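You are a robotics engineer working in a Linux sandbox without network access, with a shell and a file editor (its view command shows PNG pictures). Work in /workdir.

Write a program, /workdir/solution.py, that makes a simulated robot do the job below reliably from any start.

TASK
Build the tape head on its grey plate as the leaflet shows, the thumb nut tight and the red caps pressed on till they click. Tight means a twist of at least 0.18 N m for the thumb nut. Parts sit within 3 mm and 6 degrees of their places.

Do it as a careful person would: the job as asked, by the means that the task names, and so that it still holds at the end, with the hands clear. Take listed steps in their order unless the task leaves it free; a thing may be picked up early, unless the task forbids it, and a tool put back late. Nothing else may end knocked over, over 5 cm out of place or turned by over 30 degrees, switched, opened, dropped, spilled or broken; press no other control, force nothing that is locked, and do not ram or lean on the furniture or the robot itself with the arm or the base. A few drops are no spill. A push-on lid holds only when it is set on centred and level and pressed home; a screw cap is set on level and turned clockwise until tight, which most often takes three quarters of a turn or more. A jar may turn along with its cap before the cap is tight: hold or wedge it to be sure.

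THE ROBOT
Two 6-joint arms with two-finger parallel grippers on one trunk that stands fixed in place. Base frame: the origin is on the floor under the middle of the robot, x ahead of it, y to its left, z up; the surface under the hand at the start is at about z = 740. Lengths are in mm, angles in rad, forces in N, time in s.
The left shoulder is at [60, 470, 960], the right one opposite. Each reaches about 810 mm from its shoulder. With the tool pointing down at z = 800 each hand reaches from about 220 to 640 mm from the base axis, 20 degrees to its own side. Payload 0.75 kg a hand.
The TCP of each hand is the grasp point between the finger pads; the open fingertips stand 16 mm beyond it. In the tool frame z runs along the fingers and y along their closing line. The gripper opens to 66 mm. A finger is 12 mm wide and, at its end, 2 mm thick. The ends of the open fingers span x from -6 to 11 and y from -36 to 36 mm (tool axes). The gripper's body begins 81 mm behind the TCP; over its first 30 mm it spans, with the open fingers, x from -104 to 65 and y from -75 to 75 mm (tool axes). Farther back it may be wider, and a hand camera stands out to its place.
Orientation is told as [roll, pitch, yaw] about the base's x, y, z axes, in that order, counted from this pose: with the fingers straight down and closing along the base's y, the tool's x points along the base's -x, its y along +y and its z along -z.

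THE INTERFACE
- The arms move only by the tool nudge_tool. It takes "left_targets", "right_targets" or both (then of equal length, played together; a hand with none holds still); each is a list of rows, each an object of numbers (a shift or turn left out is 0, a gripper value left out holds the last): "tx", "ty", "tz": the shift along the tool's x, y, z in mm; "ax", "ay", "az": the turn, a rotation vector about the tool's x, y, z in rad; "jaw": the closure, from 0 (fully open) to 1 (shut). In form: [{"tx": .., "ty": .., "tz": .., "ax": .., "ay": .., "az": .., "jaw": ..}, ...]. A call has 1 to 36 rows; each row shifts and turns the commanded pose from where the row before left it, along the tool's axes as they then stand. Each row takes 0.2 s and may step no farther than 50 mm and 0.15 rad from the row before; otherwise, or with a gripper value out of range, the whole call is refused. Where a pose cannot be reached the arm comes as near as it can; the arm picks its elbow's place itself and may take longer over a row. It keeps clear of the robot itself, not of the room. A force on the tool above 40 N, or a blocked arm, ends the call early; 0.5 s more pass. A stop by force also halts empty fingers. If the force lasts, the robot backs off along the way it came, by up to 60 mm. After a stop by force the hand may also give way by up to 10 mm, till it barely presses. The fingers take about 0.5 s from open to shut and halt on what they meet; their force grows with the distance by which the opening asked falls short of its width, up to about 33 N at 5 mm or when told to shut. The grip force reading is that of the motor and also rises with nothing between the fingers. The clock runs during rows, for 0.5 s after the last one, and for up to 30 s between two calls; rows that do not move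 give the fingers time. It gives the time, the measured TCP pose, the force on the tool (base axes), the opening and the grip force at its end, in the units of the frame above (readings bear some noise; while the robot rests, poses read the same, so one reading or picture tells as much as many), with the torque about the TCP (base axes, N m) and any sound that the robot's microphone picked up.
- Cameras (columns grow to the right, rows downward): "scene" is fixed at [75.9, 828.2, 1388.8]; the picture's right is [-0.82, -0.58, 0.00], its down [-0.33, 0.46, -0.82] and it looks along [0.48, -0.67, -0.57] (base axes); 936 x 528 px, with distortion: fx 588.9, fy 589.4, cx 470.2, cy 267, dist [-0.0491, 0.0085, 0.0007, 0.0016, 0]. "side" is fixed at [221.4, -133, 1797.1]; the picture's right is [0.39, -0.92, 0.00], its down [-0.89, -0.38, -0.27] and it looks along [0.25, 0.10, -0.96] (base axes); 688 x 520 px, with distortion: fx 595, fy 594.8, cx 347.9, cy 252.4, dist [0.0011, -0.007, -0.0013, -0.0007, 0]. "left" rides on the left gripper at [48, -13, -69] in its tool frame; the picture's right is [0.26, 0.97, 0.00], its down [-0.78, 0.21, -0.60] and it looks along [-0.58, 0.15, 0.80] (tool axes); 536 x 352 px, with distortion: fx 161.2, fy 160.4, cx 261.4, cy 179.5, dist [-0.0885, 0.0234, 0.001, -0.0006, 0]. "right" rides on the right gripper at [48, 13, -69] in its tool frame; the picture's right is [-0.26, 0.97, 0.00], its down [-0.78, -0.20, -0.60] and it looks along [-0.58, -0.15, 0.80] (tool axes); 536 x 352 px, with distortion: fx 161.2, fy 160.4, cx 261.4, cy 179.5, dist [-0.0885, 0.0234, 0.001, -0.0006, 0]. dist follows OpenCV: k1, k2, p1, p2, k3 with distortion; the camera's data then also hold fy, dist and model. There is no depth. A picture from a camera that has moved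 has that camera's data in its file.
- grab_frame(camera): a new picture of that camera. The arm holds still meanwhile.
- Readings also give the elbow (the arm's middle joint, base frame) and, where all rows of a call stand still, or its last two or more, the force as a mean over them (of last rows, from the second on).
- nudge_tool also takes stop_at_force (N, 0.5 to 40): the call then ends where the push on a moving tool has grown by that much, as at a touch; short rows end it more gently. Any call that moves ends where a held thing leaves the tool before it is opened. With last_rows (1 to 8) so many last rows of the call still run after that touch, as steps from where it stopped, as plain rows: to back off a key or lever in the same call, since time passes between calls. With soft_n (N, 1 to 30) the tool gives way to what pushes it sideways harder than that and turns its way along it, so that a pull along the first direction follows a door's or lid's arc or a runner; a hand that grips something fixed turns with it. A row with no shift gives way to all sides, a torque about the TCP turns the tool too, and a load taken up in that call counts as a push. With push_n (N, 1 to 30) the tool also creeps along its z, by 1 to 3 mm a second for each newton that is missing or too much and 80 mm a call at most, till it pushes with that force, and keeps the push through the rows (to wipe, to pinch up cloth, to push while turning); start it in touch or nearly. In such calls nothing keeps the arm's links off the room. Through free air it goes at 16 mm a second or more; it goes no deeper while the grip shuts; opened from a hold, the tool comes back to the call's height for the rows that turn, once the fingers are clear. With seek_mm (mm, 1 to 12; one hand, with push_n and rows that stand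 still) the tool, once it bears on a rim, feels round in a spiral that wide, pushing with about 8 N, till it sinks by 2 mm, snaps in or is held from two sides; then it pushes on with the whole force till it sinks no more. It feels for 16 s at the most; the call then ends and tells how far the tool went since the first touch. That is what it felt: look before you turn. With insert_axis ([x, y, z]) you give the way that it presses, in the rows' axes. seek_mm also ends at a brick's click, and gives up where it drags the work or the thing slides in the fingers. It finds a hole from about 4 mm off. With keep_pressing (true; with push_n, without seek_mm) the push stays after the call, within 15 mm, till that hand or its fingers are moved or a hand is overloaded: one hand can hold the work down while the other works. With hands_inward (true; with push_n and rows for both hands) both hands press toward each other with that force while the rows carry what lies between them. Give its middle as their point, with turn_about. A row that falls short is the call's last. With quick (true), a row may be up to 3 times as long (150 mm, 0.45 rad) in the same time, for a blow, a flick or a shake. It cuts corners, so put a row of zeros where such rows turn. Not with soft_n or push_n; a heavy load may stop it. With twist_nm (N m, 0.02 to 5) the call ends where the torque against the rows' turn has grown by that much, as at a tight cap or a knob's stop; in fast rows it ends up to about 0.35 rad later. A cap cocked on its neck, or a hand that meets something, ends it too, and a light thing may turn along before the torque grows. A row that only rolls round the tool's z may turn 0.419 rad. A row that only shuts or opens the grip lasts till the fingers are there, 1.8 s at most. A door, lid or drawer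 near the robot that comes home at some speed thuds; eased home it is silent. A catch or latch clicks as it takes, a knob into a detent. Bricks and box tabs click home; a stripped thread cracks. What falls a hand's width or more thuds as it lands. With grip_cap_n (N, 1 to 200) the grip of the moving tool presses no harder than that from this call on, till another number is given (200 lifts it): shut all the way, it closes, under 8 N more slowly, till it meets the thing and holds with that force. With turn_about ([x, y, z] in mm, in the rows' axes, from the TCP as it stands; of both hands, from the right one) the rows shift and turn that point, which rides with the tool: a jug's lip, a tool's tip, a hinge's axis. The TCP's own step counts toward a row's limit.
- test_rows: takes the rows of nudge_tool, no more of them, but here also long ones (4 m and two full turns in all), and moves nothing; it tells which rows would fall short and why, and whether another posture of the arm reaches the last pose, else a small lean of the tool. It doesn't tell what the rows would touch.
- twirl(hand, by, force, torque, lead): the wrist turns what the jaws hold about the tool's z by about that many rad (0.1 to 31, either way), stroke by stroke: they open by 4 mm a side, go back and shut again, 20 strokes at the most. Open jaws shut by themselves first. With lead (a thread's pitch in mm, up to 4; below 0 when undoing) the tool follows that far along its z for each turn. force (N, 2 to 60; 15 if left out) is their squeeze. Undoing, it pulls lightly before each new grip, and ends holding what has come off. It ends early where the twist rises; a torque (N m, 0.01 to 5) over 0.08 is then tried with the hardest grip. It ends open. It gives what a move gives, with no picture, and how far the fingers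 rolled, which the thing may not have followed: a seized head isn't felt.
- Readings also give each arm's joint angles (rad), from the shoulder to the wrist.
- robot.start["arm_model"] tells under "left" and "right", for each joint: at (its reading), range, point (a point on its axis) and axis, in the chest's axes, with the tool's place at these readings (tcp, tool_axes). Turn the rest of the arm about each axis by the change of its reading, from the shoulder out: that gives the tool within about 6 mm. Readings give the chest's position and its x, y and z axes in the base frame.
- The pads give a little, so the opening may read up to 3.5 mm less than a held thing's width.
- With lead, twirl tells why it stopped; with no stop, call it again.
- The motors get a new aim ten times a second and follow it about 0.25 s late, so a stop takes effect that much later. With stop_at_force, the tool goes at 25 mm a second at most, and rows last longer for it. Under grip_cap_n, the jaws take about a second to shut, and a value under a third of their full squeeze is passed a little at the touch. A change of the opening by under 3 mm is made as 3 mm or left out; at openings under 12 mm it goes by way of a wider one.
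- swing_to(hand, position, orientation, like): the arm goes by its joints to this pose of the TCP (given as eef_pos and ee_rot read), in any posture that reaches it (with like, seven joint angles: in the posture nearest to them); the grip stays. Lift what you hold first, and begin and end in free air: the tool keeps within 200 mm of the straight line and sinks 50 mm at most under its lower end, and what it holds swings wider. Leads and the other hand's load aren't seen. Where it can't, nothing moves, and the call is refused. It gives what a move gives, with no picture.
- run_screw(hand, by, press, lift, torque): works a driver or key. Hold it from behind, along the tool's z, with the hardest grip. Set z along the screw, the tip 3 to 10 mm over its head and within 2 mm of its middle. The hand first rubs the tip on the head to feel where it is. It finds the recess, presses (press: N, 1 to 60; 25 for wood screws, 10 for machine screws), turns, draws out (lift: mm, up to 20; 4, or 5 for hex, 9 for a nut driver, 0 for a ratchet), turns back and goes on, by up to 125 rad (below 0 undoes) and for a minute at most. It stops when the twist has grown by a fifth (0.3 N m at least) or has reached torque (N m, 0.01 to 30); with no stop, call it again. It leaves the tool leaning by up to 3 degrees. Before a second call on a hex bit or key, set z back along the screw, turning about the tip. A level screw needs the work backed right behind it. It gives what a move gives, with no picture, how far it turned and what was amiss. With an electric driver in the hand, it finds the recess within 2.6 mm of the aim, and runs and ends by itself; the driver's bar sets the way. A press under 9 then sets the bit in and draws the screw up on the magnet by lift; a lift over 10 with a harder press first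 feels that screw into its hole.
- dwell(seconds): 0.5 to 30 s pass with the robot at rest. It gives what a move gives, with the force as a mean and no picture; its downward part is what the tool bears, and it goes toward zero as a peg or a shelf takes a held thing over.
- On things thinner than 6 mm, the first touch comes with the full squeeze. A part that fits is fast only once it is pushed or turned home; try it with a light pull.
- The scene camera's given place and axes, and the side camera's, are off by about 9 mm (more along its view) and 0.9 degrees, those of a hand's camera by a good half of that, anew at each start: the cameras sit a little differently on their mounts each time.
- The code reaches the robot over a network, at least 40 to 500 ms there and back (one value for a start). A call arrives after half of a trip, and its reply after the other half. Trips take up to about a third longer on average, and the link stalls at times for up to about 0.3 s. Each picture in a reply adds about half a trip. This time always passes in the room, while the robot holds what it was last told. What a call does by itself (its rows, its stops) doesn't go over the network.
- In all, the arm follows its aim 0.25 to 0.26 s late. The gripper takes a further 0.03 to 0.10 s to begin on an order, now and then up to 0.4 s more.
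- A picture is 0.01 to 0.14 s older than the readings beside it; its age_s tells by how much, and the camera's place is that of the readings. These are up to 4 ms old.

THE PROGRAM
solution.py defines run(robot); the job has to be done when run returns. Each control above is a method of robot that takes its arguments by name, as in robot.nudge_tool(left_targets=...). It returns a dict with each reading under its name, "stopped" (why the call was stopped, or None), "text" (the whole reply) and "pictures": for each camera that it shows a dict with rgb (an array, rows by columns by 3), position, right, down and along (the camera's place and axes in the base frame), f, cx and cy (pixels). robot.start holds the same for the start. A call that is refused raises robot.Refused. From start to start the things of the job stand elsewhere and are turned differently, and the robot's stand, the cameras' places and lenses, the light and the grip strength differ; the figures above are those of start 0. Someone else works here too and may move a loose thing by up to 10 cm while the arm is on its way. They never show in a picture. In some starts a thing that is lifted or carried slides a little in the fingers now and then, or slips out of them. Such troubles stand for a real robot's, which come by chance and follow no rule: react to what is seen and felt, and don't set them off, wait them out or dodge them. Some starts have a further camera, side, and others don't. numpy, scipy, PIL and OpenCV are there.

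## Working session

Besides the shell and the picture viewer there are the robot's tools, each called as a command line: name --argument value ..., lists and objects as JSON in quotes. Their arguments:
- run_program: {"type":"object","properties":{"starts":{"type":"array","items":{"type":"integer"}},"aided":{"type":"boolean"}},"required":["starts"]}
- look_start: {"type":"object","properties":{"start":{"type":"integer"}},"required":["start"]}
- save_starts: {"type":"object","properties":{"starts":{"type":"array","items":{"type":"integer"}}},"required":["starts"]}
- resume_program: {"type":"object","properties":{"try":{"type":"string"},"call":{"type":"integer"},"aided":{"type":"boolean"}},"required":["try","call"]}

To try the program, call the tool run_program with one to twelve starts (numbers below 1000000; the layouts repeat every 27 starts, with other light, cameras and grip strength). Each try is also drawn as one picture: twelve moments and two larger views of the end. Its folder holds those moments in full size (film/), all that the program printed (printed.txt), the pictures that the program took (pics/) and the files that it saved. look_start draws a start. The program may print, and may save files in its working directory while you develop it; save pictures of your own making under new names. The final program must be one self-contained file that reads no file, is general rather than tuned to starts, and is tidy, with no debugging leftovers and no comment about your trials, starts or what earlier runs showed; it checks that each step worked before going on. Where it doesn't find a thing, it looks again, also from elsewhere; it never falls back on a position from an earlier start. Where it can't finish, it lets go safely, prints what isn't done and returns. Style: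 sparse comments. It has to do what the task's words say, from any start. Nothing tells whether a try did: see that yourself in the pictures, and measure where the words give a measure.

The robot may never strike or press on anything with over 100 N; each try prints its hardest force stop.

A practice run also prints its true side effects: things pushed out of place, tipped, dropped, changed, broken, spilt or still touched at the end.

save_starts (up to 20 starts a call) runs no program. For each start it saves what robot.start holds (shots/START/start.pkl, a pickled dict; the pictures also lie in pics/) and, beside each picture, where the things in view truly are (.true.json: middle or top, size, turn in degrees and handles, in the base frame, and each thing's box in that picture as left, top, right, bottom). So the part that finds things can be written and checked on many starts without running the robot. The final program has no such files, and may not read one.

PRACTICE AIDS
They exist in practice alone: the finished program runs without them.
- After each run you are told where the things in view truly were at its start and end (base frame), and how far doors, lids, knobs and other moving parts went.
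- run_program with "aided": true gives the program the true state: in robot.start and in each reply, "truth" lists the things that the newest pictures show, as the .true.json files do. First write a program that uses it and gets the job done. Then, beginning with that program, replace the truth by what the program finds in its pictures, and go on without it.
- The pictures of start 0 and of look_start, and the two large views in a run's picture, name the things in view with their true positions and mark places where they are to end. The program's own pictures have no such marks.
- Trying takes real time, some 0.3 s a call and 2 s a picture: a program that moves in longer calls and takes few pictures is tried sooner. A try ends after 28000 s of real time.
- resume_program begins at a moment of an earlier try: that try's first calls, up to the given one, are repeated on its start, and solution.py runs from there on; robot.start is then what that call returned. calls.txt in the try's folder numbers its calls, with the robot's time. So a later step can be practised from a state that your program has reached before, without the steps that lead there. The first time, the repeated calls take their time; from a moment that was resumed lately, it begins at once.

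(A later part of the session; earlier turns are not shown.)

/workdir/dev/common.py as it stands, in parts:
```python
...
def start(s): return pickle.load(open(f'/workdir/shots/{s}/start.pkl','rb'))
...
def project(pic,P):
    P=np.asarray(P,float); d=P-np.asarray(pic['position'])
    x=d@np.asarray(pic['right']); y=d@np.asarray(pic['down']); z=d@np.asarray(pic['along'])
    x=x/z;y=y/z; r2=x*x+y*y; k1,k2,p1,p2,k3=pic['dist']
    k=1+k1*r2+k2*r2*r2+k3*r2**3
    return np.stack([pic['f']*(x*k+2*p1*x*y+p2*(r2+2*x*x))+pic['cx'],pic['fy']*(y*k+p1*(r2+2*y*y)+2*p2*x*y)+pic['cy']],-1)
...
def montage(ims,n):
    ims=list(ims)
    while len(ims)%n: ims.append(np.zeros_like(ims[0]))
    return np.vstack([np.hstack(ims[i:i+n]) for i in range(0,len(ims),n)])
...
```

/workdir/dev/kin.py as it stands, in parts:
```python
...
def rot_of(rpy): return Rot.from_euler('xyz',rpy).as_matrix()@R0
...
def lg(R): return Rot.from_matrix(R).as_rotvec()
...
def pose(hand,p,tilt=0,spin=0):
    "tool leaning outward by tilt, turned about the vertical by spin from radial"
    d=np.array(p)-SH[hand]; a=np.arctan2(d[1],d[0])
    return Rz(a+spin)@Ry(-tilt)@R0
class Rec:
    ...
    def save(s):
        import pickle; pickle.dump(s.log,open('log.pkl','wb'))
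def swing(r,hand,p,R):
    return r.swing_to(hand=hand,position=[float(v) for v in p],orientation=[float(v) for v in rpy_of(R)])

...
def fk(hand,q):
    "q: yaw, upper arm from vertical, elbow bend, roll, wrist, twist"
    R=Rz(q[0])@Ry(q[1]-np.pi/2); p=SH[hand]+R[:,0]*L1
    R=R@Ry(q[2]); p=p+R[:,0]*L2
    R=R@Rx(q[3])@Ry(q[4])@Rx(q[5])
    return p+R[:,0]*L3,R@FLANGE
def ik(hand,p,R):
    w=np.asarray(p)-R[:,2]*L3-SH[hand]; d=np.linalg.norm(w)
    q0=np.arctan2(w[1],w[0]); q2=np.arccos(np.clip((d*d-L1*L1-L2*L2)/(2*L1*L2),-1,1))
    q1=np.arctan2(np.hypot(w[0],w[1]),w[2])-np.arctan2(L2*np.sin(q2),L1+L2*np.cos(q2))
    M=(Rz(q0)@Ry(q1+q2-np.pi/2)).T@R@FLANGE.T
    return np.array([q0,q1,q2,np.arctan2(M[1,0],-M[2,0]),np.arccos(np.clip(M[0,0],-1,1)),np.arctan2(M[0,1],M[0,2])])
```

View /workdir/v/a.png

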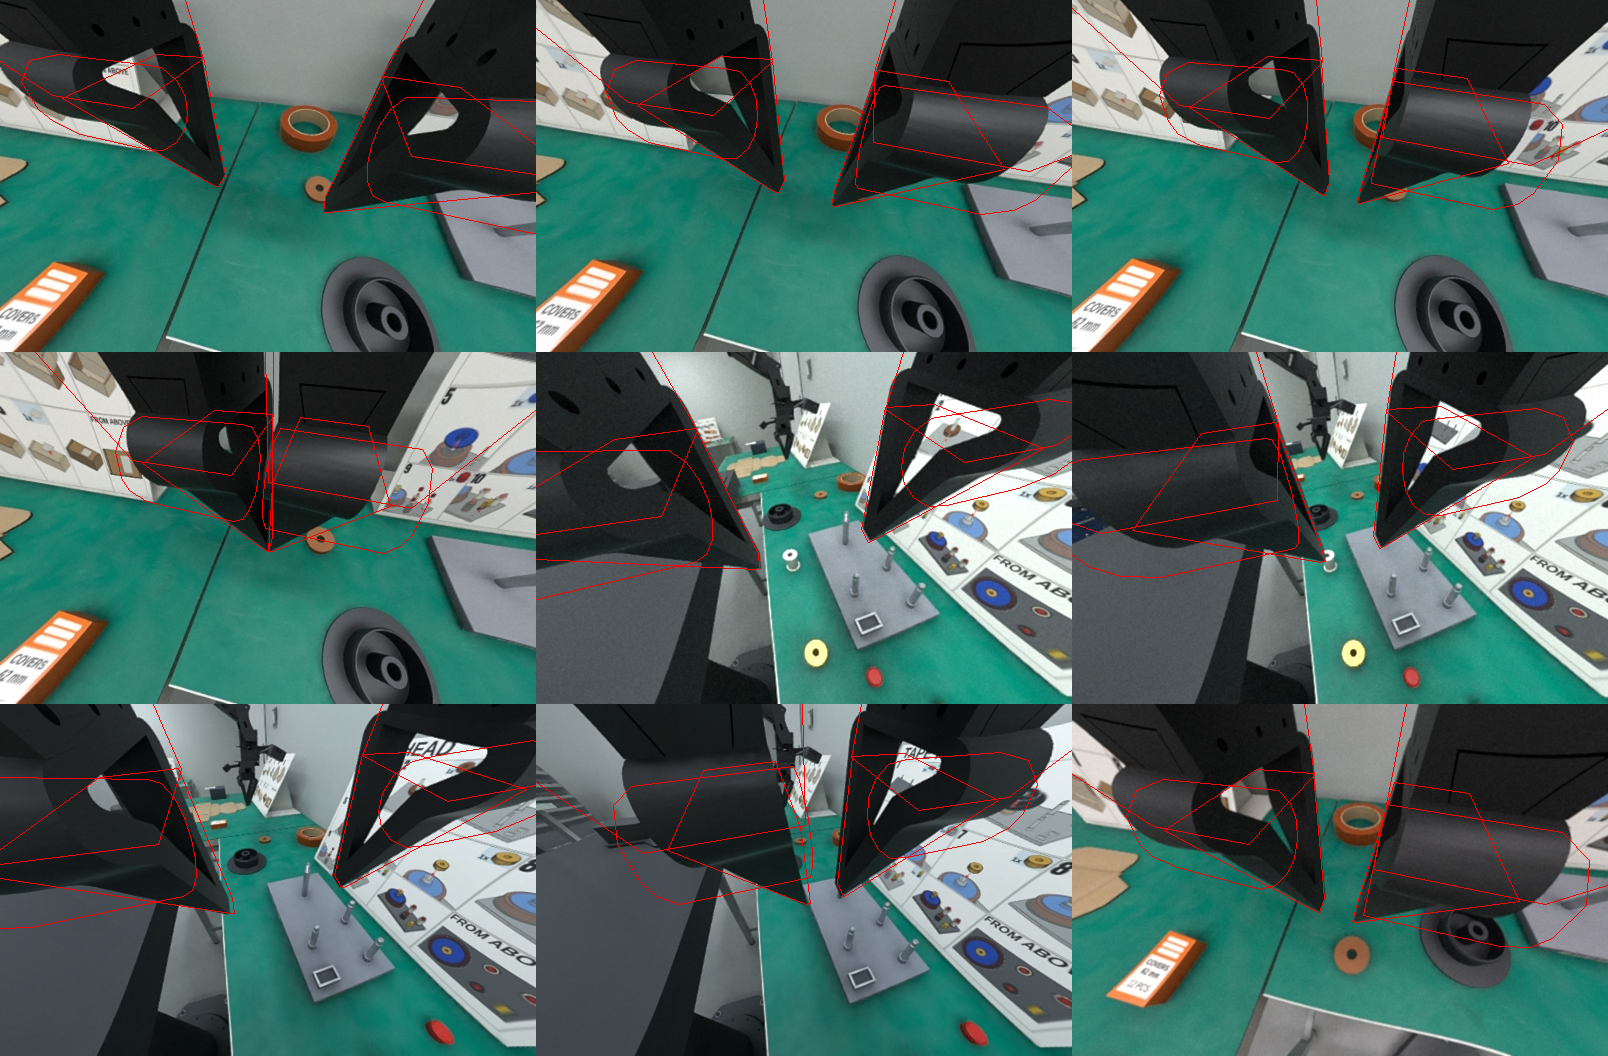

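```bash
cd /workdir/dev; head -c 1500 ../shots/0/pics/000_left.true.json; echo; head -c 900 ../shots/0/pics/000_scene.true.json
```

```text
{"time_s": 0.0, "things": [{"name": "brake ring", "centre": [561.0, 268.0, 745.0], "size": [44.0, 44.0, 10.0], "yaw": -90.0, "tilt": 0, "foot_top_z": [740.0, 750.0], "box": [299, 195, 314, 206]}, {"name": "reel hub", "centre": [437.0, 324.0, 757.0], "size": [120.0, 120.0, 34.0], "yaw": -109.0, "tilt": 0, "foot_top_z": [740.0, 773.0], "box": [322, 155, 362, 185]}, {"name": "amber tape roll", "centre": [586.0, 497.0, 755.0], "size": [110.0, 110.0, 30.0], "yaw": -124.0, "tilt": 0, "foot_top_z": [740.0, 770.0], "box": [345, 215, 359, 230]}, {"name": "clamp disc", "centre": [684.0, -219.0, 748.0], "size": [92.0, 92.0, 16.0], "yaw": 98.0, "tilt": 0, "foot_top_z": [740.0, 756.0]}, {"name": "spacer sleeve", "centre": [601.0, -336.0, 746.0], "size": [22.0, 22.0, 12.0], "yaw": -180.0, "tilt": 0, "foot_top_z": [740.0, 752.0]}, {"name": "guide roller", "centre": [571.0, -93.0, 759.0], "size": [28.0, 28.0, 38.0], "yaw": 84.0, "tilt": 0, "foot_top_z": [740.0, 778.0], "box": [193, 179, 201, 191]}, {"name": "pinch roller", "centre": [531.0, -148.0, 759.0], "size": [32.0, 32.0, 38.0], "yaw": 178.0, "tilt": 0, "foot_top_z": [740.0, 778.0]}, {"name": "guide roller", "centre": [485.0, -94.0, 759.0], "size": [28.0, 28.0, 38.0], "yaw": -107.0, "tilt": 0, "foot_top_z": [740.0, 778.0]}, {"name": "felt wiper", "centre": [476.0, -191.0, 763.0], "size": [14.0, 26.0, 46.0], "yaw": -97.0, "tilt": 0, "foot_top_z": [740.0, 786.0], "box": [150, 142, 164, 150]}, {"name": "thumb nut", "centre": [476.0, -243.0
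{"time_s": 0.0, "things": [{"name": "brake ring", "centre": [561.0, 268.0, 745.0], "size": [44.0, 44.0, 10.0], "yaw": -90.0, "tilt": 0, "foot_top_z": [740.0, 750.0], "box": [407, 323, 434, 345]}, {"name": "reel hub", "centre": [437.0, 324.0, 757.0], "size": [120.0, 120.0, 34.0], "yaw": -109.0, "tilt": 0, "foot_top_z": [740.0, 773.0], "box": [423, 357, 503, 419]}, {"name": "amber tape roll", "centre": [586.0, 497.0, 755.0], "size": [110.0, 110.0, 30.0], "yaw": -124.0, "tilt": 0, "foot_top_z": [740.0, 770.0], "box": [262, 373, 346, 447]}, {"name": "clamp disc", "centre": [684.0, -219.0, 748.0], "size": [92.0, 92.0, 16.0], "yaw": 98.0, "tilt": 0, "foot_top_z": [740.0, 756.0], "box": [502, 192, 532, 212]}, {"name": "spacer sleeve", "centre": [601.0, -336.0, 746.0], "size": [22.0, 22.0, 12.0], "yaw": -180.0, "tilt": 0, "foot_top_z": [740.0, 752.0], "box": [563, 187, 573, 196]}, {"name": "guid
```

```bash
cd /workdir/dev; sed -i "s/b=t.get('box') or .*/b=t.get('box') or [0,0,0,0]/" t9.py; python3 t9.py
```

```text
{'name': 'retaining cap', 'centre': [402.0, 121.0, 747.0], 'size': [18.0, 18.0, 14.0], 'yaw': -125.0, 'tilt': 0, 'foot_top_z': [740.0, 754.0], 'box': [274, 144, 280, 152]}
{'name': 'retaining cap', 'centre': [416.0, -49.0, 747.0], 'size': [18.0, 18.0, 14.0], 'yaw': -33.0, 'tilt': 0, 'foot_top_z': [740.0, 754.0], 'box': [208, 135, 217, 143]}
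{'name': 'retaining cap', 'centre': [655.0, -301.0, 747.0], 'size': [18.0, 18.0, 14.0], 'yaw': -97.0, 'tilt': 0, 'foot_top_z': [740.0, 754.0]}
{740.0} {'brake ring': 42, 'reel hub': 60, 'amber tape roll': 51, 'thumb nut': 65, 'red plug': 39, 'red lead': 35, 'clamp disc': 62, 'pinch roller': 71, 'felt wiper': 62, 'retaining cap': 147, 'spacer sleeve': 53, 'guide roller': 132, 'tape head plate': 70, 'leaflet': 58, 'blue plug': 2, 'blue lead': 1, 'purple lead': 2}
```

View /workdir/v/a.png

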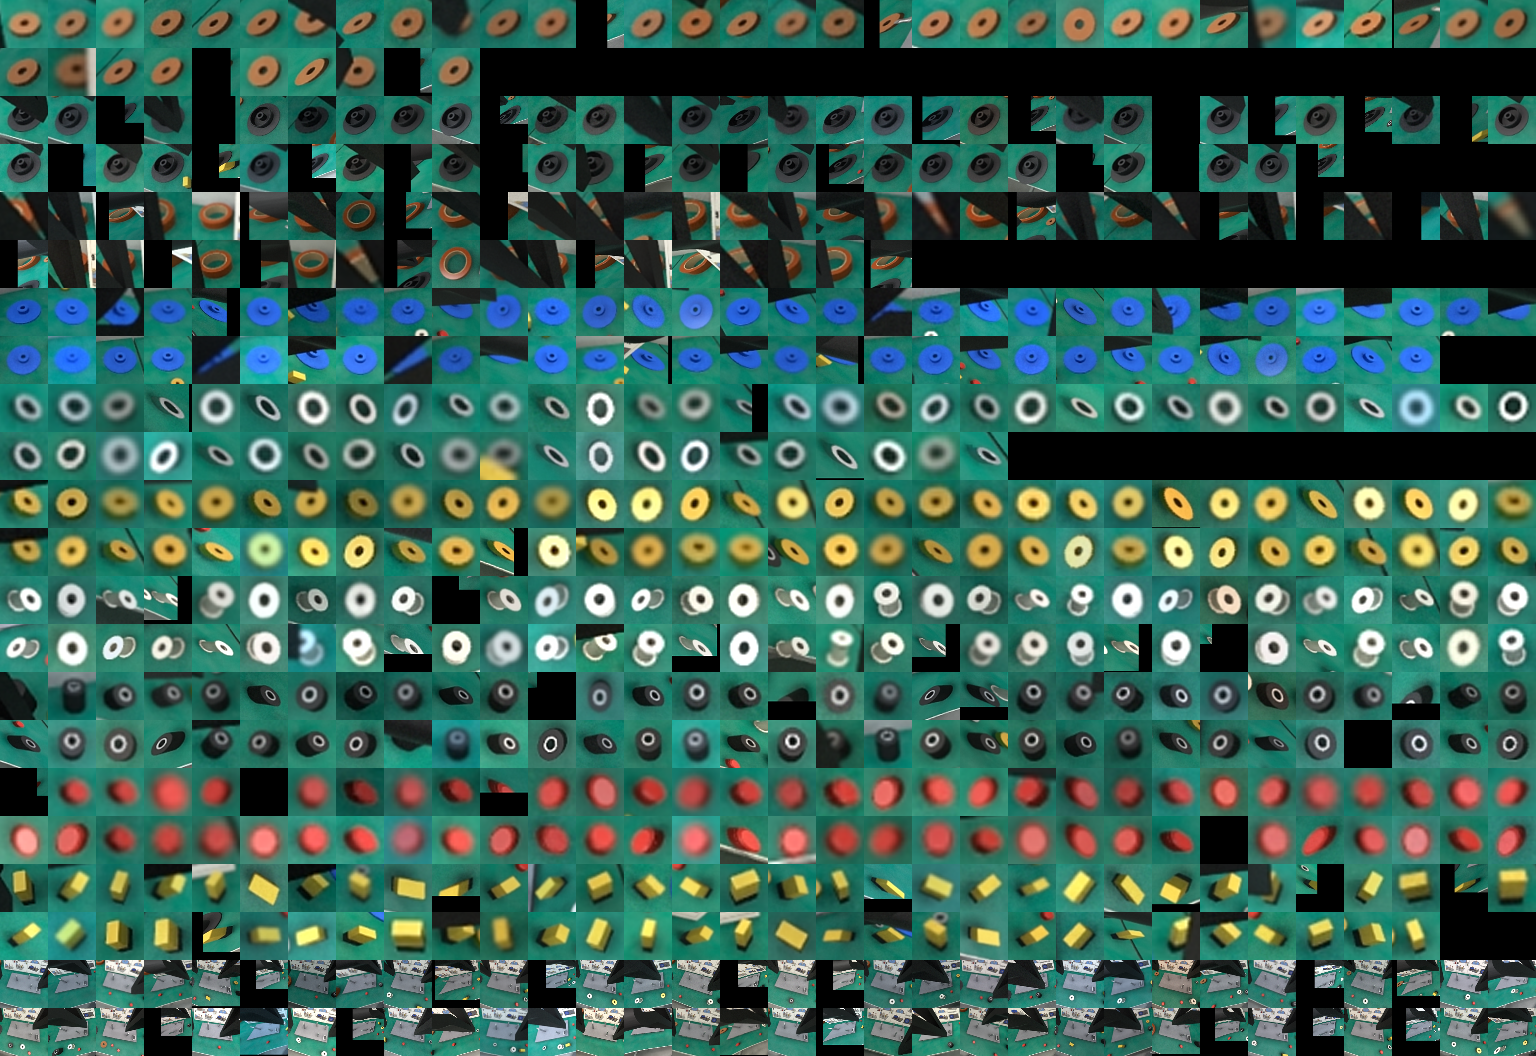

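```bash
cd /workdir/dev; cat > t10.py <<'E'
from common import *
from kin import *
import itertools,sys
B=[((-30,25),(-62,62),(-112,-72)),((-40,40),(-42,42),(-230,-110)),((-118,-20),(-28,28),(-150,-81)),((25,68),(-30,30),(-110,-58))]
ims=[]
for s in range(0,14):
    S=start(s)
    for c in ('scene','side'):
        if c not in S['pictures']: continue
        p=S['pictures'][c]
        for h in ('left','right'):
            P=np.array(S[h+'_eef_pos']); R=rot_of(S[h+'_ee_rot']); u=project(p,P+R@[-20,0,-90])
            if not(40<u[0]<p['rgb'].shape[1]-40 and 30<u[1]<p['rgb'].shape[0]-40): continue
            d=np.linalg.norm(P-p['position']); k=d/600*1.15
            M=np.array([[k,0,190-k*u[0]],[0,k,170-k*u[1]]]); im=cv2.warpAffine((255*(p['rgb']/255)**.55).astype(np.uint8),M,(380,340),flags=cv2.INTER_CUBIC)
            for b in B:
                V=np.array(list(itertools.product(*b)),float); U=project(p,P+V@R.T)@M[:,:2].T+M[:,2]
                for i in range(8):
                    for j in (1,2,4):
                        if not i&j: cv2.line(im,tuple(U[i].astype(int)),tuple(U[i|j].astype(int)),(255,60,0),1)
            U=project(p,P+R@[0,0,16])@M[:,:2].T+M[:,2]; cv2.circle(im,tuple(U.astype(int)),3,(255,255,0),-1)
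            ims.append(im)
save('a',montage(ims[:12],4))
E
python3 t10.py
```

```text
(no output)
```

View /workdir/v/a.png

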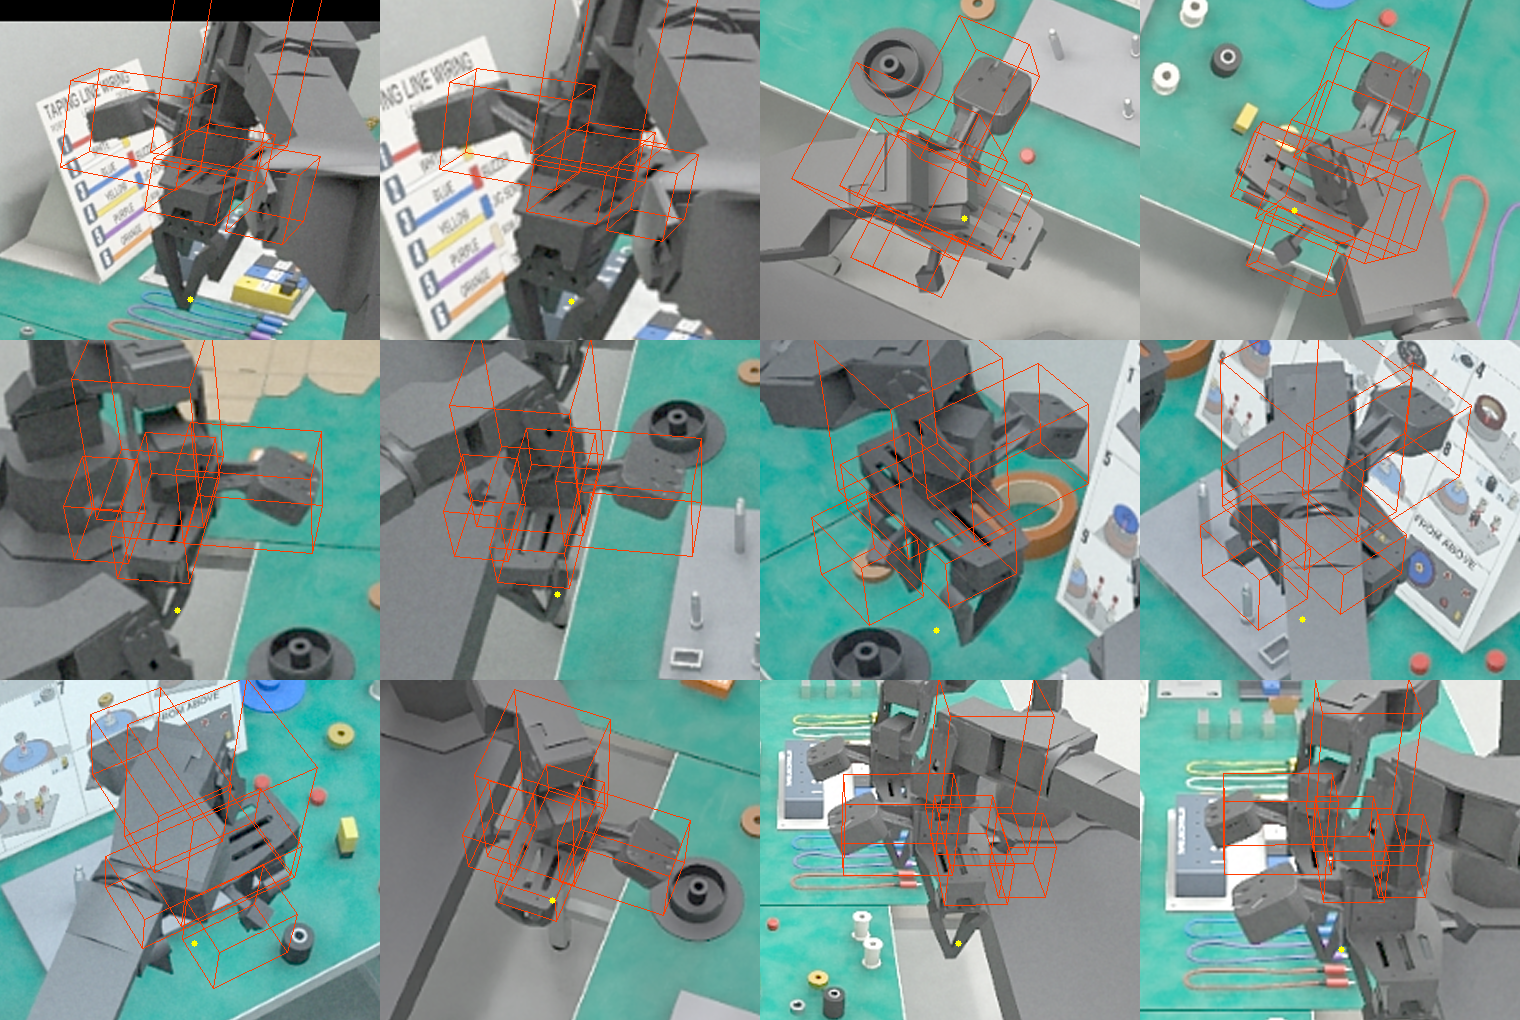

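```bash
cd /workdir/dev; cat expA.py; sed -n 1,35p t3.py; cat > expC.py <<'E'
def run(robot):
    r=Rec(robot); h='left'
    def rd(x):
        return ik(h,np.array(x[h+'_eef_pos']),rot_of(x[h+'_ee_rot']))
    p=[300,-450,1000]; swing(r,'right',p,pose('right',p))
    p=np.array([400,330,900.]); R=pose(h,p,.3,.5); x=swing(r,h,p,R); c=ik(h,p,R)
    np.set_printoptions(precision=1,suppress=True,linewidth=150)
    def show(t,x): print(t,x['time_s'],(c-rd(x))*1000,'q',(rd(x)-c0)*1000,x[h+'_force'],x['stopped'])
    c0=c.copy(); show('swing',x)
    def go(d,n=1,**k):
        nonlocal c
        rows=[]
        for i in range(n):
            p1,R1=fk(h,c); c=c+np.array(d)/1000/n; p2,R2=fk(h,c)
            rows.append(dict(zip(('tx','ty','tz','ax','ay','az'),map(float,np.r_[R1.T@(p2-p1),lg(R1.T@R2)]))))
        x=r.nudge_tool(**{h+'_targets':rows},**k); show(str(d)+str(n),x)
    for s in (.5,.5,1,2,4,8,16,30): show('dwell',r.dwell(seconds=s))
    for sg,n in ((1,4),(-1,4),(1,16),(-1,1)):
        go([sg*60]*6,n)
        for s in (.5,.5,1,2,4,8,16): show('dwell',r.dwell(seconds=s))
    for sg in (1,-1):
        for i in range(14): go([sg*3]*6)
    r.save()
E
cat kin.py expC.py > ../solution.py
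```

```text
def run(robot):
    r=Rec(robot)
    p=[400,200,900]
    swing(r,'right',[300,-400,1000],pose('right',[300,-400,1000]))
    swing(r,'left',p,pose('left',p))
    r.dwell(seconds=1); r.dwell(seconds=3)
    for i in range(3): r.nudge_tool(left_targets=[{}])
    for ax,st in (('tx',1),('ty',1),('tz',1),('ax',.005),('ay',.005),('az',.005)):
        for sg,n in ((1,12),(-1,24),(1,12)):
            for i in range(n): r.nudge_tool(left_targets=[{ax:sg*st}])
    for ax in ('tx','ty','tz'):
        for sg in (1,-1,-1,1):
            r.nudge_tool(left_targets=[{ax:sg*30}]); r.dwell(seconds=0.5); r.dwell(seconds=2)
    for j in (0.1,0.2,0.3,0.5,0.7,0.8,0.9,1.0,0.5,0.0):
        r.nudge_tool(left_targets=[{'jaw':j}])
    r.save()
from ba import *
from scipy.optimize import least_squares
np.set_printoptions(precision=1,suppress=True,linewidth=170)
pics,objs,s,A=pickle.load(open('ba.pkl','rb'))
def grav(h,q):
    e=np.zeros((6,3)); 
    def U(q):
        R=Rz(q[0])@Ry(q[1]-np.pi/2); el=R[:,0]*L1; w=el+(R@Ry(q[2]))[:,0]*L2; p,Rt=fk(h,q)
        return (1.0*el[2]*.7+0.9*(el[2]+w[2])/2+0.9*(w[2]+Rt[2,2]*80))/1000*9.81
    return np.array([-(U(q+d*1e-4)-U(q))/1e-4 for d in np.eye(6)])
if __name__=='__main__':
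 for run in ('006_start1','006_start8','006_start13'):
  for h in ('left','right'):
    D=[]
    for p in pics:
        if p['run']!=run or p['hand']!=h: continue
        cov=np.linalg.inv(p['H']+1e-6*np.eye(6)); sd=np.sqrt(np.diag(cov))
        if sd[:3].max()>.7: continue
        r=p['read']; P=np.array(r[h+'_eef_pos']); R=rot_of(r[h+'_ee_rot']); q=ik(h,P,R)
        if r[h+'_joint angles'][5]<0: q[3]-=np.pi*np.sign(q[3]); q[5]-=np.pi*np.sign(q[5]); q[4]*=-1
        if abs(q[4])<.1: continue
        C0,R0c=p['pose0']; D.append((q,R.T@(C0-P),R.T@R0c,p,grav(h,q),r))
    mp=np.mean([d[1] for d in D],0); mR=Rot.from_matrix([d[2] for d in D]).mean().as_matrix()
    def err(x):
        out=[]
        for q,_,_,p,g,r in D:
            P,R=fk(h,q+(x[:6]+g*np.r_[0,x[12],x[13],x[14],x[14],0])/1000)
            C=P+R@(mp+x[6:9]); Rc=R@rv(x[9:12]/1000)@mR
            out.append(np.r_[p['pose'][0]-C,lg(p['pose'][1]@Rc.T)*1000])
        return np.array(out)
    sig=np.r_[[30]*6,[5]*3,[9]*3,5,5,20]
    f=least_squares(lambda x:np.r_[(err(x)/[.6,.6,.6,3,3,3]).ravel(),x/sig],np.zeros(15),loss='soft_l1')
    print(run,h,len(D),'mount',mp,'x',f.x); e=err(f.x); print('   raw rms',np.sqrt((err(f.x*0)**2).mean(0)),' res rms',np.sqrt((e**2).mean(0)))
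    if run=='006_start1':
        for d,ee,e0 in zip(D,e,err(f.x*0)): print(d[3]['k'],(d[0]*57.3).round(),e0,ee,d[5][h+'_force'])
```

run_program --starts '[1,2,3]' --aided true

```text
start 1: the program crashed; ended at 198 s after 35 calls; force stops 0; side effects: none; picture: runs/007_start1/film.png
truly, at the start (base frame, mm): brake ring middle [421.0, 449.0, 745.0], turned -81.0 degrees; reel hub middle [337.0, 329.0, 757.0], turned 18.0 degrees; amber tape roll middle [585.0, 400.0, 755.0], turned 135.0 degrees; clamp disc middle [545.0, -284.0, 748.0], turned -162.0 degrees; spacer sleeve middle [414.0, -250.0, 746.0], turned -86.0 degrees; guide roller middle [300.0, -172.0, 759.0], turned 141.0 degrees; pinch roller middle [641.0, -206.0, 759.0], turned -102.0 degrees; guide roller middle [381.0, -296.0, 759.0], turned 91.0 degrees; felt wiper middle [405.0, -134.0, 763.0], turned 61.0 degrees; thumb nut middle [634.0, -291.0, 748.0], turned 90.0 degrees; retaining cap middle [398.0, -197.0, 747.0], turned -82.0 degrees; retaining cap middle [496.0, -116.0, 747.0], turned -145.0 degrees; retaining cap middle [554.0, -161.0, 747.0], turned -21.0 degrees; tape head plate middle [435.0, 78.0, 789.0], turned -90.0 degrees; leaflet middle [611.0, 78.0, 883.0], turned -90.0 degrees; red plug middle [219.0, -434.0, 746.0], turned -90.0 degrees
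truly, at the end (base frame, mm): brake ring middle [421.0, 449.0, 745.0], turned -81.0 degrees; reel hub middle [337.0, 329.0, 757.0], turned 18.0 degrees; amber tape roll middle [585.0, 400.0, 755.0], turned 135.0 degrees; clamp disc middle [545.0, -284.0, 748.0], turned -162.0 degrees; spacer sleeve middle [414.0, -250.0, 746.0], turned -86.0 degrees; guide roller middle [300.0, -172.0, 759.0], turned 141.0 degrees; pinch roller middle [641.0, -206.0, 759.0], turned -102.0 degrees; guide roller middle [381.0, -296.0, 759.0], turned 91.0 degrees; felt wiper middle [405.0, -134.0, 763.0], turned 61.0 degrees; thumb nut middle [634.0, -291.0, 748.0], turned 90.0 degrees; retaining cap middle [398.0, -197.0, 747.0], turned -82.0 degrees; retaining cap middle [496.0, -116.0, 747.0], turned -145.0 degrees; retaining cap middle [554.0, -161.0, 747.0], turned -21.0 degrees; red lead middle [333.0, -450.0, 743.0]; purple lead middle [333.0, -515.0, 743.0]; red plug middle [219.0, -466.0, 746.0], turned -90.0 degrees
8 10.8 -0.5  8.   3.6] [1.1, -0.1, -5.3] None
dwell 119.0 [ -0.1 -22.3 -10.6  -0.6  -7.9  -0.7] q [ 0.1 22.3 10.6  0.6  7.9  0.7] [0.6, 0.3, -4.1] None
dwell 120.8 [ -0.3 -21.6  -9.9   0.   -6.4  -1.6] q [ 0.3 21.6  9.9 -0.   6.4  1.6] [0.1, 0.9, -3.9] None
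dwell 123.8 [ -1.2 -20.7  -8.4   2.   -6.5  -4.3] q [ 1.2 20.7  8.4 -2.   6.5  4.3] [1.3, -1.0, -3.9] None
dwell 128.7 [  0.8 -19.8  -6.4  -0.7  -6.1  -0.8] q [-0.8 19.8  6.4  0.7  6.1  0.8] [0.9, -0.5, -3.1] None
dwell 137.7 [ -0.7 -18.5  -3.2   1.6  -7.1  -2.7] q [ 0.7 18.5  3.2 -1.6  7.1  2.7] [0.4, -1.1, -1.6] None
dwell 154.6 [  0.4 -15.7  -1.7   2.6  -7.2  -3.1] q [-0.4 15.7  1.7 -2.6  7.2  3.1] [1.1, -2.1, -1.5] None
[60, 60, 60, 60, 60, 60]16 158.7 [ 3.9 -0.1 -2.3 -1.6  6.2  7.5] q [56.1 60.1 62.3 61.6 53.8 52.5] [0.3, -0.2, 2.3] None
dwell 160.1 [ 2.8 -0.5 -2.8 -0.1  5.7  5.3] q [57.2 60.5 62.8 60.1 54.3 54.7] [0.2, 0.1, 2.6] None
dwell 161.6 [ 3.3 -1.3 -2.9 -0.7  4.   5.1] q [56.7 61.3 62.9 60.7 56.  54.9] [-0.4, -1.3, 1.8] None
dwell 163.6 [ 3.2 -1.1 -5.1 -1.3  5.8  5.8] q [56.8 61.1 65.1 61.3 54.2 54.2] [0.3, -0.5, 1.8] None
dwell 166.5 [ 3.4 -3.1 -4.9 -2.1  5.   5.7] q [56.6 63.1 64.9 62.1 55.  54.3] [0.5, 0.5, 2.0] None
dwell 171.4 [ 1.1 -3.5 -5.1  1.3  3.   0.7] q [58.9 63.5 65.1 58.7 57.  59.3] [-0.5, -0.3, 1.8] None
dwell 180.4 [ 1.2 -3.2 -7.7  0.4  3.8  1.6] q [58.8 63.2 67.7 59.6 56.2 58.4] [-0.2, 0.0, 0.8] None
dwell 197.3 [  0.6  -3.4 -10.    0.5   5.1   3.3] q [59.4 63.4 70.  59.5 54.9 56.7] [-1.3, 0.6, 0.6] None
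refused nudge_tool {'left_targets': [{'tx': -25.872482132421222, 'ty': -40.723154575810646, 'tz': -39.77964922607843, 'ax': 0.1438906057219744, 'ay': -0.12443145010753281, 'az': -0.06736427914525385}]} row 1 steps farther than a row can; nothing moved
Traceback (most recent call last):
  File "solution.py", line 62, in run
    go([sg*60]*6,n)
    ~~^^^^^^^^^^^^^
  File "solution.py", line 59, in go
    x=r.nudge_tool(**{h+'_targets':rows},**k); show(str(d)+str(n),x)
                                               ~~~~^^^^^^^^^^^^^^^^^
  File "solution.py", line 51, in show
    def show(t,x): print(t,x['time_s'],(c-rd(x))*1000,'q',(rd(x)-c0)*1000,x[h+'_force'],x['stopped'])
                           ~^^^^^^^^^^
TypeError: 'NoneType' object is not subscriptable

start 2: the program crashed; ended at 199 s after 35 calls; force stops 0; side effects: none; picture: runs/007_start2/film.png
truly, at the start (base frame, mm): brake ring middle [488.0, 466.0, 745.0], turned 30.0 degrees; reel hub middle [447.0, 334.0, 757.0], turned -170.0 degrees; amber tape roll middle [623.0, 412.0, 755.0], turned -120.0 degrees; clamp disc middle [714.0, -210.0, 748.0], turned -153.0 degrees; spacer sleeve middle [528.0, -325.0, 746.0], turned 75.0 degrees; guide roller middle [358.0, -209.0, 759.0], turned -100.0 degrees; pinch roller middle [390.0, -36.0, 759.0], turned 83.0 degrees; guide roller middle [637.0, -325.0, 759.0], turned 93.0 degrees; felt wiper middle [470.0, -153.0, 763.0], turned -113.0 degrees; thumb nut middle [598.0, -236.0, 748.0], turned -30.0 degrees; retaining cap middle [586.0, -119.0, 747.0], turned 169.0 degrees; retaining cap middle [405.0, -164.0, 747.0], turned 99.0 degrees; retaining cap middle [539.0, -165.0, 747.0], turned 80.0 degrees; blue plug middle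 [319.0, -596.0, 746.0], turned -90.0 degrees; blue plug middle [319.0, -564.0, 746.0], turned -90.0 degrees; blue lead middle [433.0, -580.0, 743.0]
truly, at the end (base frame, mm): brake ring middle [488.0, 466.0, 745.0], turned 30.0 degrees; reel hub middle [447.0, 334.0, 757.0], turned -170.0 degrees; amber tape roll middle [623.0, 412.0, 755.0], turned -120.0 degrees; clamp disc middle [714.0, -210.0, 748.0], turned -153.0 degrees; spacer sleeve middle [528.0, -325.0, 746.0], turned 75.0 degrees; guide roller middle [358.0, -209.0, 759.0], turned -100.0 degrees; pinch roller middle [390.0, -36.0, 759.0], turned 83.0 degrees; guide roller middle [637.0, -325.0, 759.0], turned 93.0 degrees; felt wiper middle [470.0, -153.0, 763.0], turned -113.0 degrees; thumb nut middle [598.0, -236.0, 748.0], turned -30.0 degrees; retaining cap middle [586.0, -119.0, 747.0], turned 169.0 degrees; retaining cap middle [405.0, -164.0, 747.0], turned 99.0 degrees; retaining cap middle [539.0, -165.0, 747.0], turned 80.0 degrees; red plug middle [319.0, -466.0, 746.0], turned -90.0 degrees; red plug middle [319.0, -434.0, 746.0], turned -90.0 degrees; purple plug middle [319.0, -499.0, 746.0], turned -90.0 degrees
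4.6  8.5 -0.3  4.4  3.9] [2.7, -1.1, -4.0] None
dwell 119.4 [  0.3 -24.8  -6.6   0.7  -6.1  -4.4] q [-0.3 24.8  6.6 -0.7  6.1  4.4] [1.6, -1.1, -4.0] None
dwell 121.4 [  0.6 -24.7  -6.3   0.6  -3.9  -3.1] q [-0.6 24.7  6.3 -0.6  3.9  3.1] [2.7, -1.8, -3.8] None
dwell 124.3 [  0.7 -23.4  -5.3   0.2  -5.4  -3.1] q [-0.7 23.4  5.3 -0.2  5.4  3.1] [2.8, -0.2, -3.4] None
dwell 129.3 [ -0.9 -20.9  -4.9   3.7  -3.7  -7.7] q [ 0.9 20.9  4.9 -3.7  3.7  7.7] [2.4, -2.3, -3.4] None
dwell 138.2 [  0.9 -19.7  -3.4   1.4  -4.2  -2.7] q [-0.9 19.7  3.4 -1.4  4.2  2.7] [2.6, -0.9, -3.3] None
dwell 155.2 [  1.1 -16.7  -2.5   2.5  -5.2  -4. ] q [-1.1 16.7  2.5 -2.5  5.2  4. ] [2.0, -0.3, -0.9] None
[60, 60, 60, 60, 60, 60]16 159.3 [ 5.1 -5.1  0.6  2.8  2.4  9. ] q [54.9 65.1 59.4 57.2 57.6 51. ] [0.5, -0.4, 3.2] None
dwell 160.9 [ 4.4 -5.2  0.2  1.5  1.   9.2] q [55.6 65.2 59.8 58.5 59.  50.8] [0.0, -1.4, 2.8] None
dwell 162.3 [ 4.2 -4.9 -1.5  1.1  2.4  9.6] q [55.8 64.9 61.5 58.9 57.6 50.4] [0.7, -0.1, 1.0] None
dwell 164.3 [ 4.5 -5.5 -2.   0.4  0.6 10.3] q [55.5 65.5 62.  59.6 59.4 49.7] [0.1, -1.1, 2.0] None
dwell 167.3 [ 3.9 -6.  -2.8  1.8  0.5  8.7] q [56.1 66.  62.8 58.2 59.5 51.3] [-1.5, -0.7, 1.8] None
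dwell 172.4 [ 3.1 -7.4 -3.4  2.   0.4  7.9] q [56.9 67.4 63.4 58.  59.6 52.1] [-0.3, -1.1, 1.1] None
dwell 181.3 [ 3.1 -7.9 -5.1  0.1  0.4  9.6] q [56.9 67.9 65.1 59.9 59.6 50.4] [-0.4, 0.4, 0.7] None
dwell 198.3 [ 2.  -8.7 -5.7 -0.7 -0.7  9. ] q [58.  68.7 65.7 60.7 60.7 51. ] [-0.7, 0.0, 0.7] None
refused nudge_tool {'left_targets': [{'tx': -25.872482132421222, 'ty': -40.723154575810646, 'tz': -39.77964922607843, 'ax': 0.1438906057219744, 'ay': -0.12443145010753281, 'az': -0.06736427914525385}]} row 1 steps farther than a row can; nothing moved
Traceback (most recent call last):
  File "solution.py", line 62, in run
    go([sg*60]*6,n)
    ~~^^^^^^^^^^^^^
  File "solution.py", line 59, in go
    x=r.nudge_tool(**{h+'_targets':rows},**k); show(str(d)+str(n),x)
                                               ~~~~^^^^^^^^^^^^^^^^^
  File "solution.py", line 51, in show
    def show(t,x): print(t,x['time_s'],(c-rd(x))*1000,'q',(rd(x)-c0)*1000,x[h+'_force'],x['stopped'])
                           ~^^^^^^^^^^
TypeError: 'NoneType' object is not subscriptable

start 3: the program crashed; ended at 187 s after 35 calls; force stops 0; side effects: none; picture: runs/007_start3/film.png
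truly, at the start (base frame, mm): brake ring middle [358.0, 492.0, 745.0], turned 70.0 degrees; reel hub middle [488.0, 448.0, 757.0], turned -59.0 degrees; amber tape roll middle [675.0, 391.0, 755.0], turned -151.0 degrees; clamp disc middle [632.0, -240.0, 748.0], turned 58.0 degrees; spacer sleeve middle [460.0, -66.0, 746.0], turned -7.0 degrees; guide roller middle [345.0, -176.0, 759.0], turned 130.0 degrees; pinch roller middle [408.0, -60.0, 759.0], turned 3.0 degrees; guide roller middle [358.0, -246.0, 759.0], turned 169.0 degrees; felt wiper middle [530.0, -98.0, 763.0], turned -126.0 degrees; thumb nut middle [429.0, -122.0, 748.0], turned 75.0 degrees; retaining cap middle [376.0, 181.0, 747.0], turned -151.0 degrees; retaining cap middle [498.0, -268.0, 747.0], turned 78.0 degrees; retaining cap middle [342.0, 34.0, 747.0], turned 169.0 degrees; tape head plate middle [485.0, 128.0, 789.0], turned -90.0 degrees; red plug middle [269.0, -384.0, 746.0], turned -90.0 degrees; red lead middle [383.0, -400.0, 743.0]
truly, at the end (base frame, mm): brake ring middle [358.0, 492.0, 745.0], turned 70.0 degrees; reel hub middle [488.0, 448.0, 757.0], turned -59.0 degrees; amber tape roll middle [675.0, 391.0, 755.0], turned -151.0 degrees; clamp disc middle [632.0, -240.0, 748.0], turned 58.0 degrees; spacer sleeve middle [460.0, -66.0, 746.0], turned -7.0 degrees; guide roller middle [345.0, -176.0, 759.0], turned 130.0 degrees; pinch roller middle [408.0, -60.0, 759.0], turned 3.0 degrees; guide roller middle [358.0, -246.0, 759.0], turned 169.0 degrees; felt wiper middle [530.0, -98.0, 763.0], turned -126.0 degrees; thumb nut middle [429.0, -122.0, 748.0], turned 75.0 degrees; retaining cap middle [376.0, 181.0, 747.0], turned -151.0 degrees; retaining cap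 middle [498.0, -268.0, 747.0], turned 78.0 degrees; retaining cap middle [342.0, 34.0, 747.0], turned 169.0 degrees; purple plug middle [269.0, -449.0, 746.0], turned -90.0 degrees; purple plug middle [269.0, -481.0, 746.0], turned -90.0 degrees; red plug middle [269.0, -416.0, 746.0], turned -90.0 degrees
 2.2  3.6] [1.1, -1.2, -4.1] None
dwell 112.2 [  0.  -25.3  -9.6  -2.5  -1.3  -0.8] q [-0.  25.3  9.6  2.5  1.3  0.8] [2.1, 0.0, -4.1] None
dwell 113.8 [ -0.6 -24.5  -9.2  -0.8  -0.3  -2.7] q [ 0.6 24.5  9.2  0.8  0.3  2.7] [2.1, -1.1, -3.5] None
dwell 116.4 [ -0.2 -23.5  -8.1  -2.4  -1.   -1.6] q [ 0.2 23.5  8.1  2.4  1.   1.6] [1.4, -0.4, -4.6] None
dwell 121.0 [  0.1 -23.1  -5.7  -1.   -0.6  -0.7] q [-0.1 23.1  5.7  1.   0.6  0.7] [1.9, -1.0, -3.3] None
dwell 129.7 [  1.1 -20.8  -3.2  -0.9  -1.9  -0.6] q [-1.1 20.8  3.2  0.9  1.9  0.6] [1.7, -1.6, -2.1] None
dwell 146.3 [  0.1 -17.3  -3.4   0.6   0.7  -3.2] q [-0.1 17.3  3.4 -0.6 -0.7  3.2] [0.5, -0.6, -1.3] None
[60, 60, 60, 60, 60, 60]16 150.1 [ 5.9 -3.  -5.9 -2.   8.8  5.7] q [54.1 63.  65.9 62.  51.2 54.3] [0.8, -0.1, 1.7] None
dwell 151.2 [ 6.8 -3.2 -6.8 -4.5  8.3  8.6] q [53.2 63.2 66.8 64.5 51.7 51.4] [1.2, -1.2, 2.0] None
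dwell 152.3 [ 6.2 -3.8 -6.5 -2.8  7.3  6.6] q [53.8 63.8 66.5 62.8 52.7 53.4] [0.9, -2.0, 2.0] None
dwell 154.0 [ 6.  -3.  -9.  -3.3  8.9  7.1] q [54.  63.  69.  63.3 51.1 52.9] [0.2, -0.6, 2.1] None
dwell 156.6 [ 6.6 -3.8 -9.4 -5.   7.8  8.9] q [53.4 63.8 69.4 65.  52.2 51.1] [-0.5, 0.5, 1.8] None
dwell 161.2 [  6.2  -3.7 -11.3  -5.5   9.7   9.2] q [53.8 63.7 71.3 65.5 50.3 50.8] [0.3, -0.2, 1.2] None
dwell 169.8 [  5.5  -4.3 -12.1  -5.2   9.    8.4] q [54.5 64.3 72.1 65.2 51.  51.6] [0.1, 0.5, 0.9] None
dwell 186.4 [  5.7  -5.9 -11.7  -5.9   6.8  10.9] q [54.3 65.9 71.7 65.9 53.2 49.1] [0.6, -0.8, 0.7] None
refused nudge_tool {'left_targets': [{'tx': -25.872482132421222, 'ty': -40.723154575810646, 'tz': -39.77964922607843, 'ax': 0.1438906057219744, 'ay': -0.12443145010753281, 'az': -0.06736427914525385}]} row 1 steps farther than a row can; nothing moved
Traceback (most recent call last):
  File "solution.py", line 62, in run
    go([sg*60]*6,n)
    ~~^^^^^^^^^^^^^
  File "solution.py", line 59, in go
    x=r.nudge_tool(**{h+'_targets':rows},**k); show(str(d)+str(n),x)
                                               ~~~~^^^^^^^^^^^^^^^^^
  File "solution.py", line 51, in show
    def show(t,x): print(t,x['time_s'],(c-rd(x))*1000,'q',(rd(x)-c0)*1000,x[h+'_force'],x['stopped'])
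                           ~^^^^^^^^^^
TypeError: 'NoneType' object is not subscriptable
```

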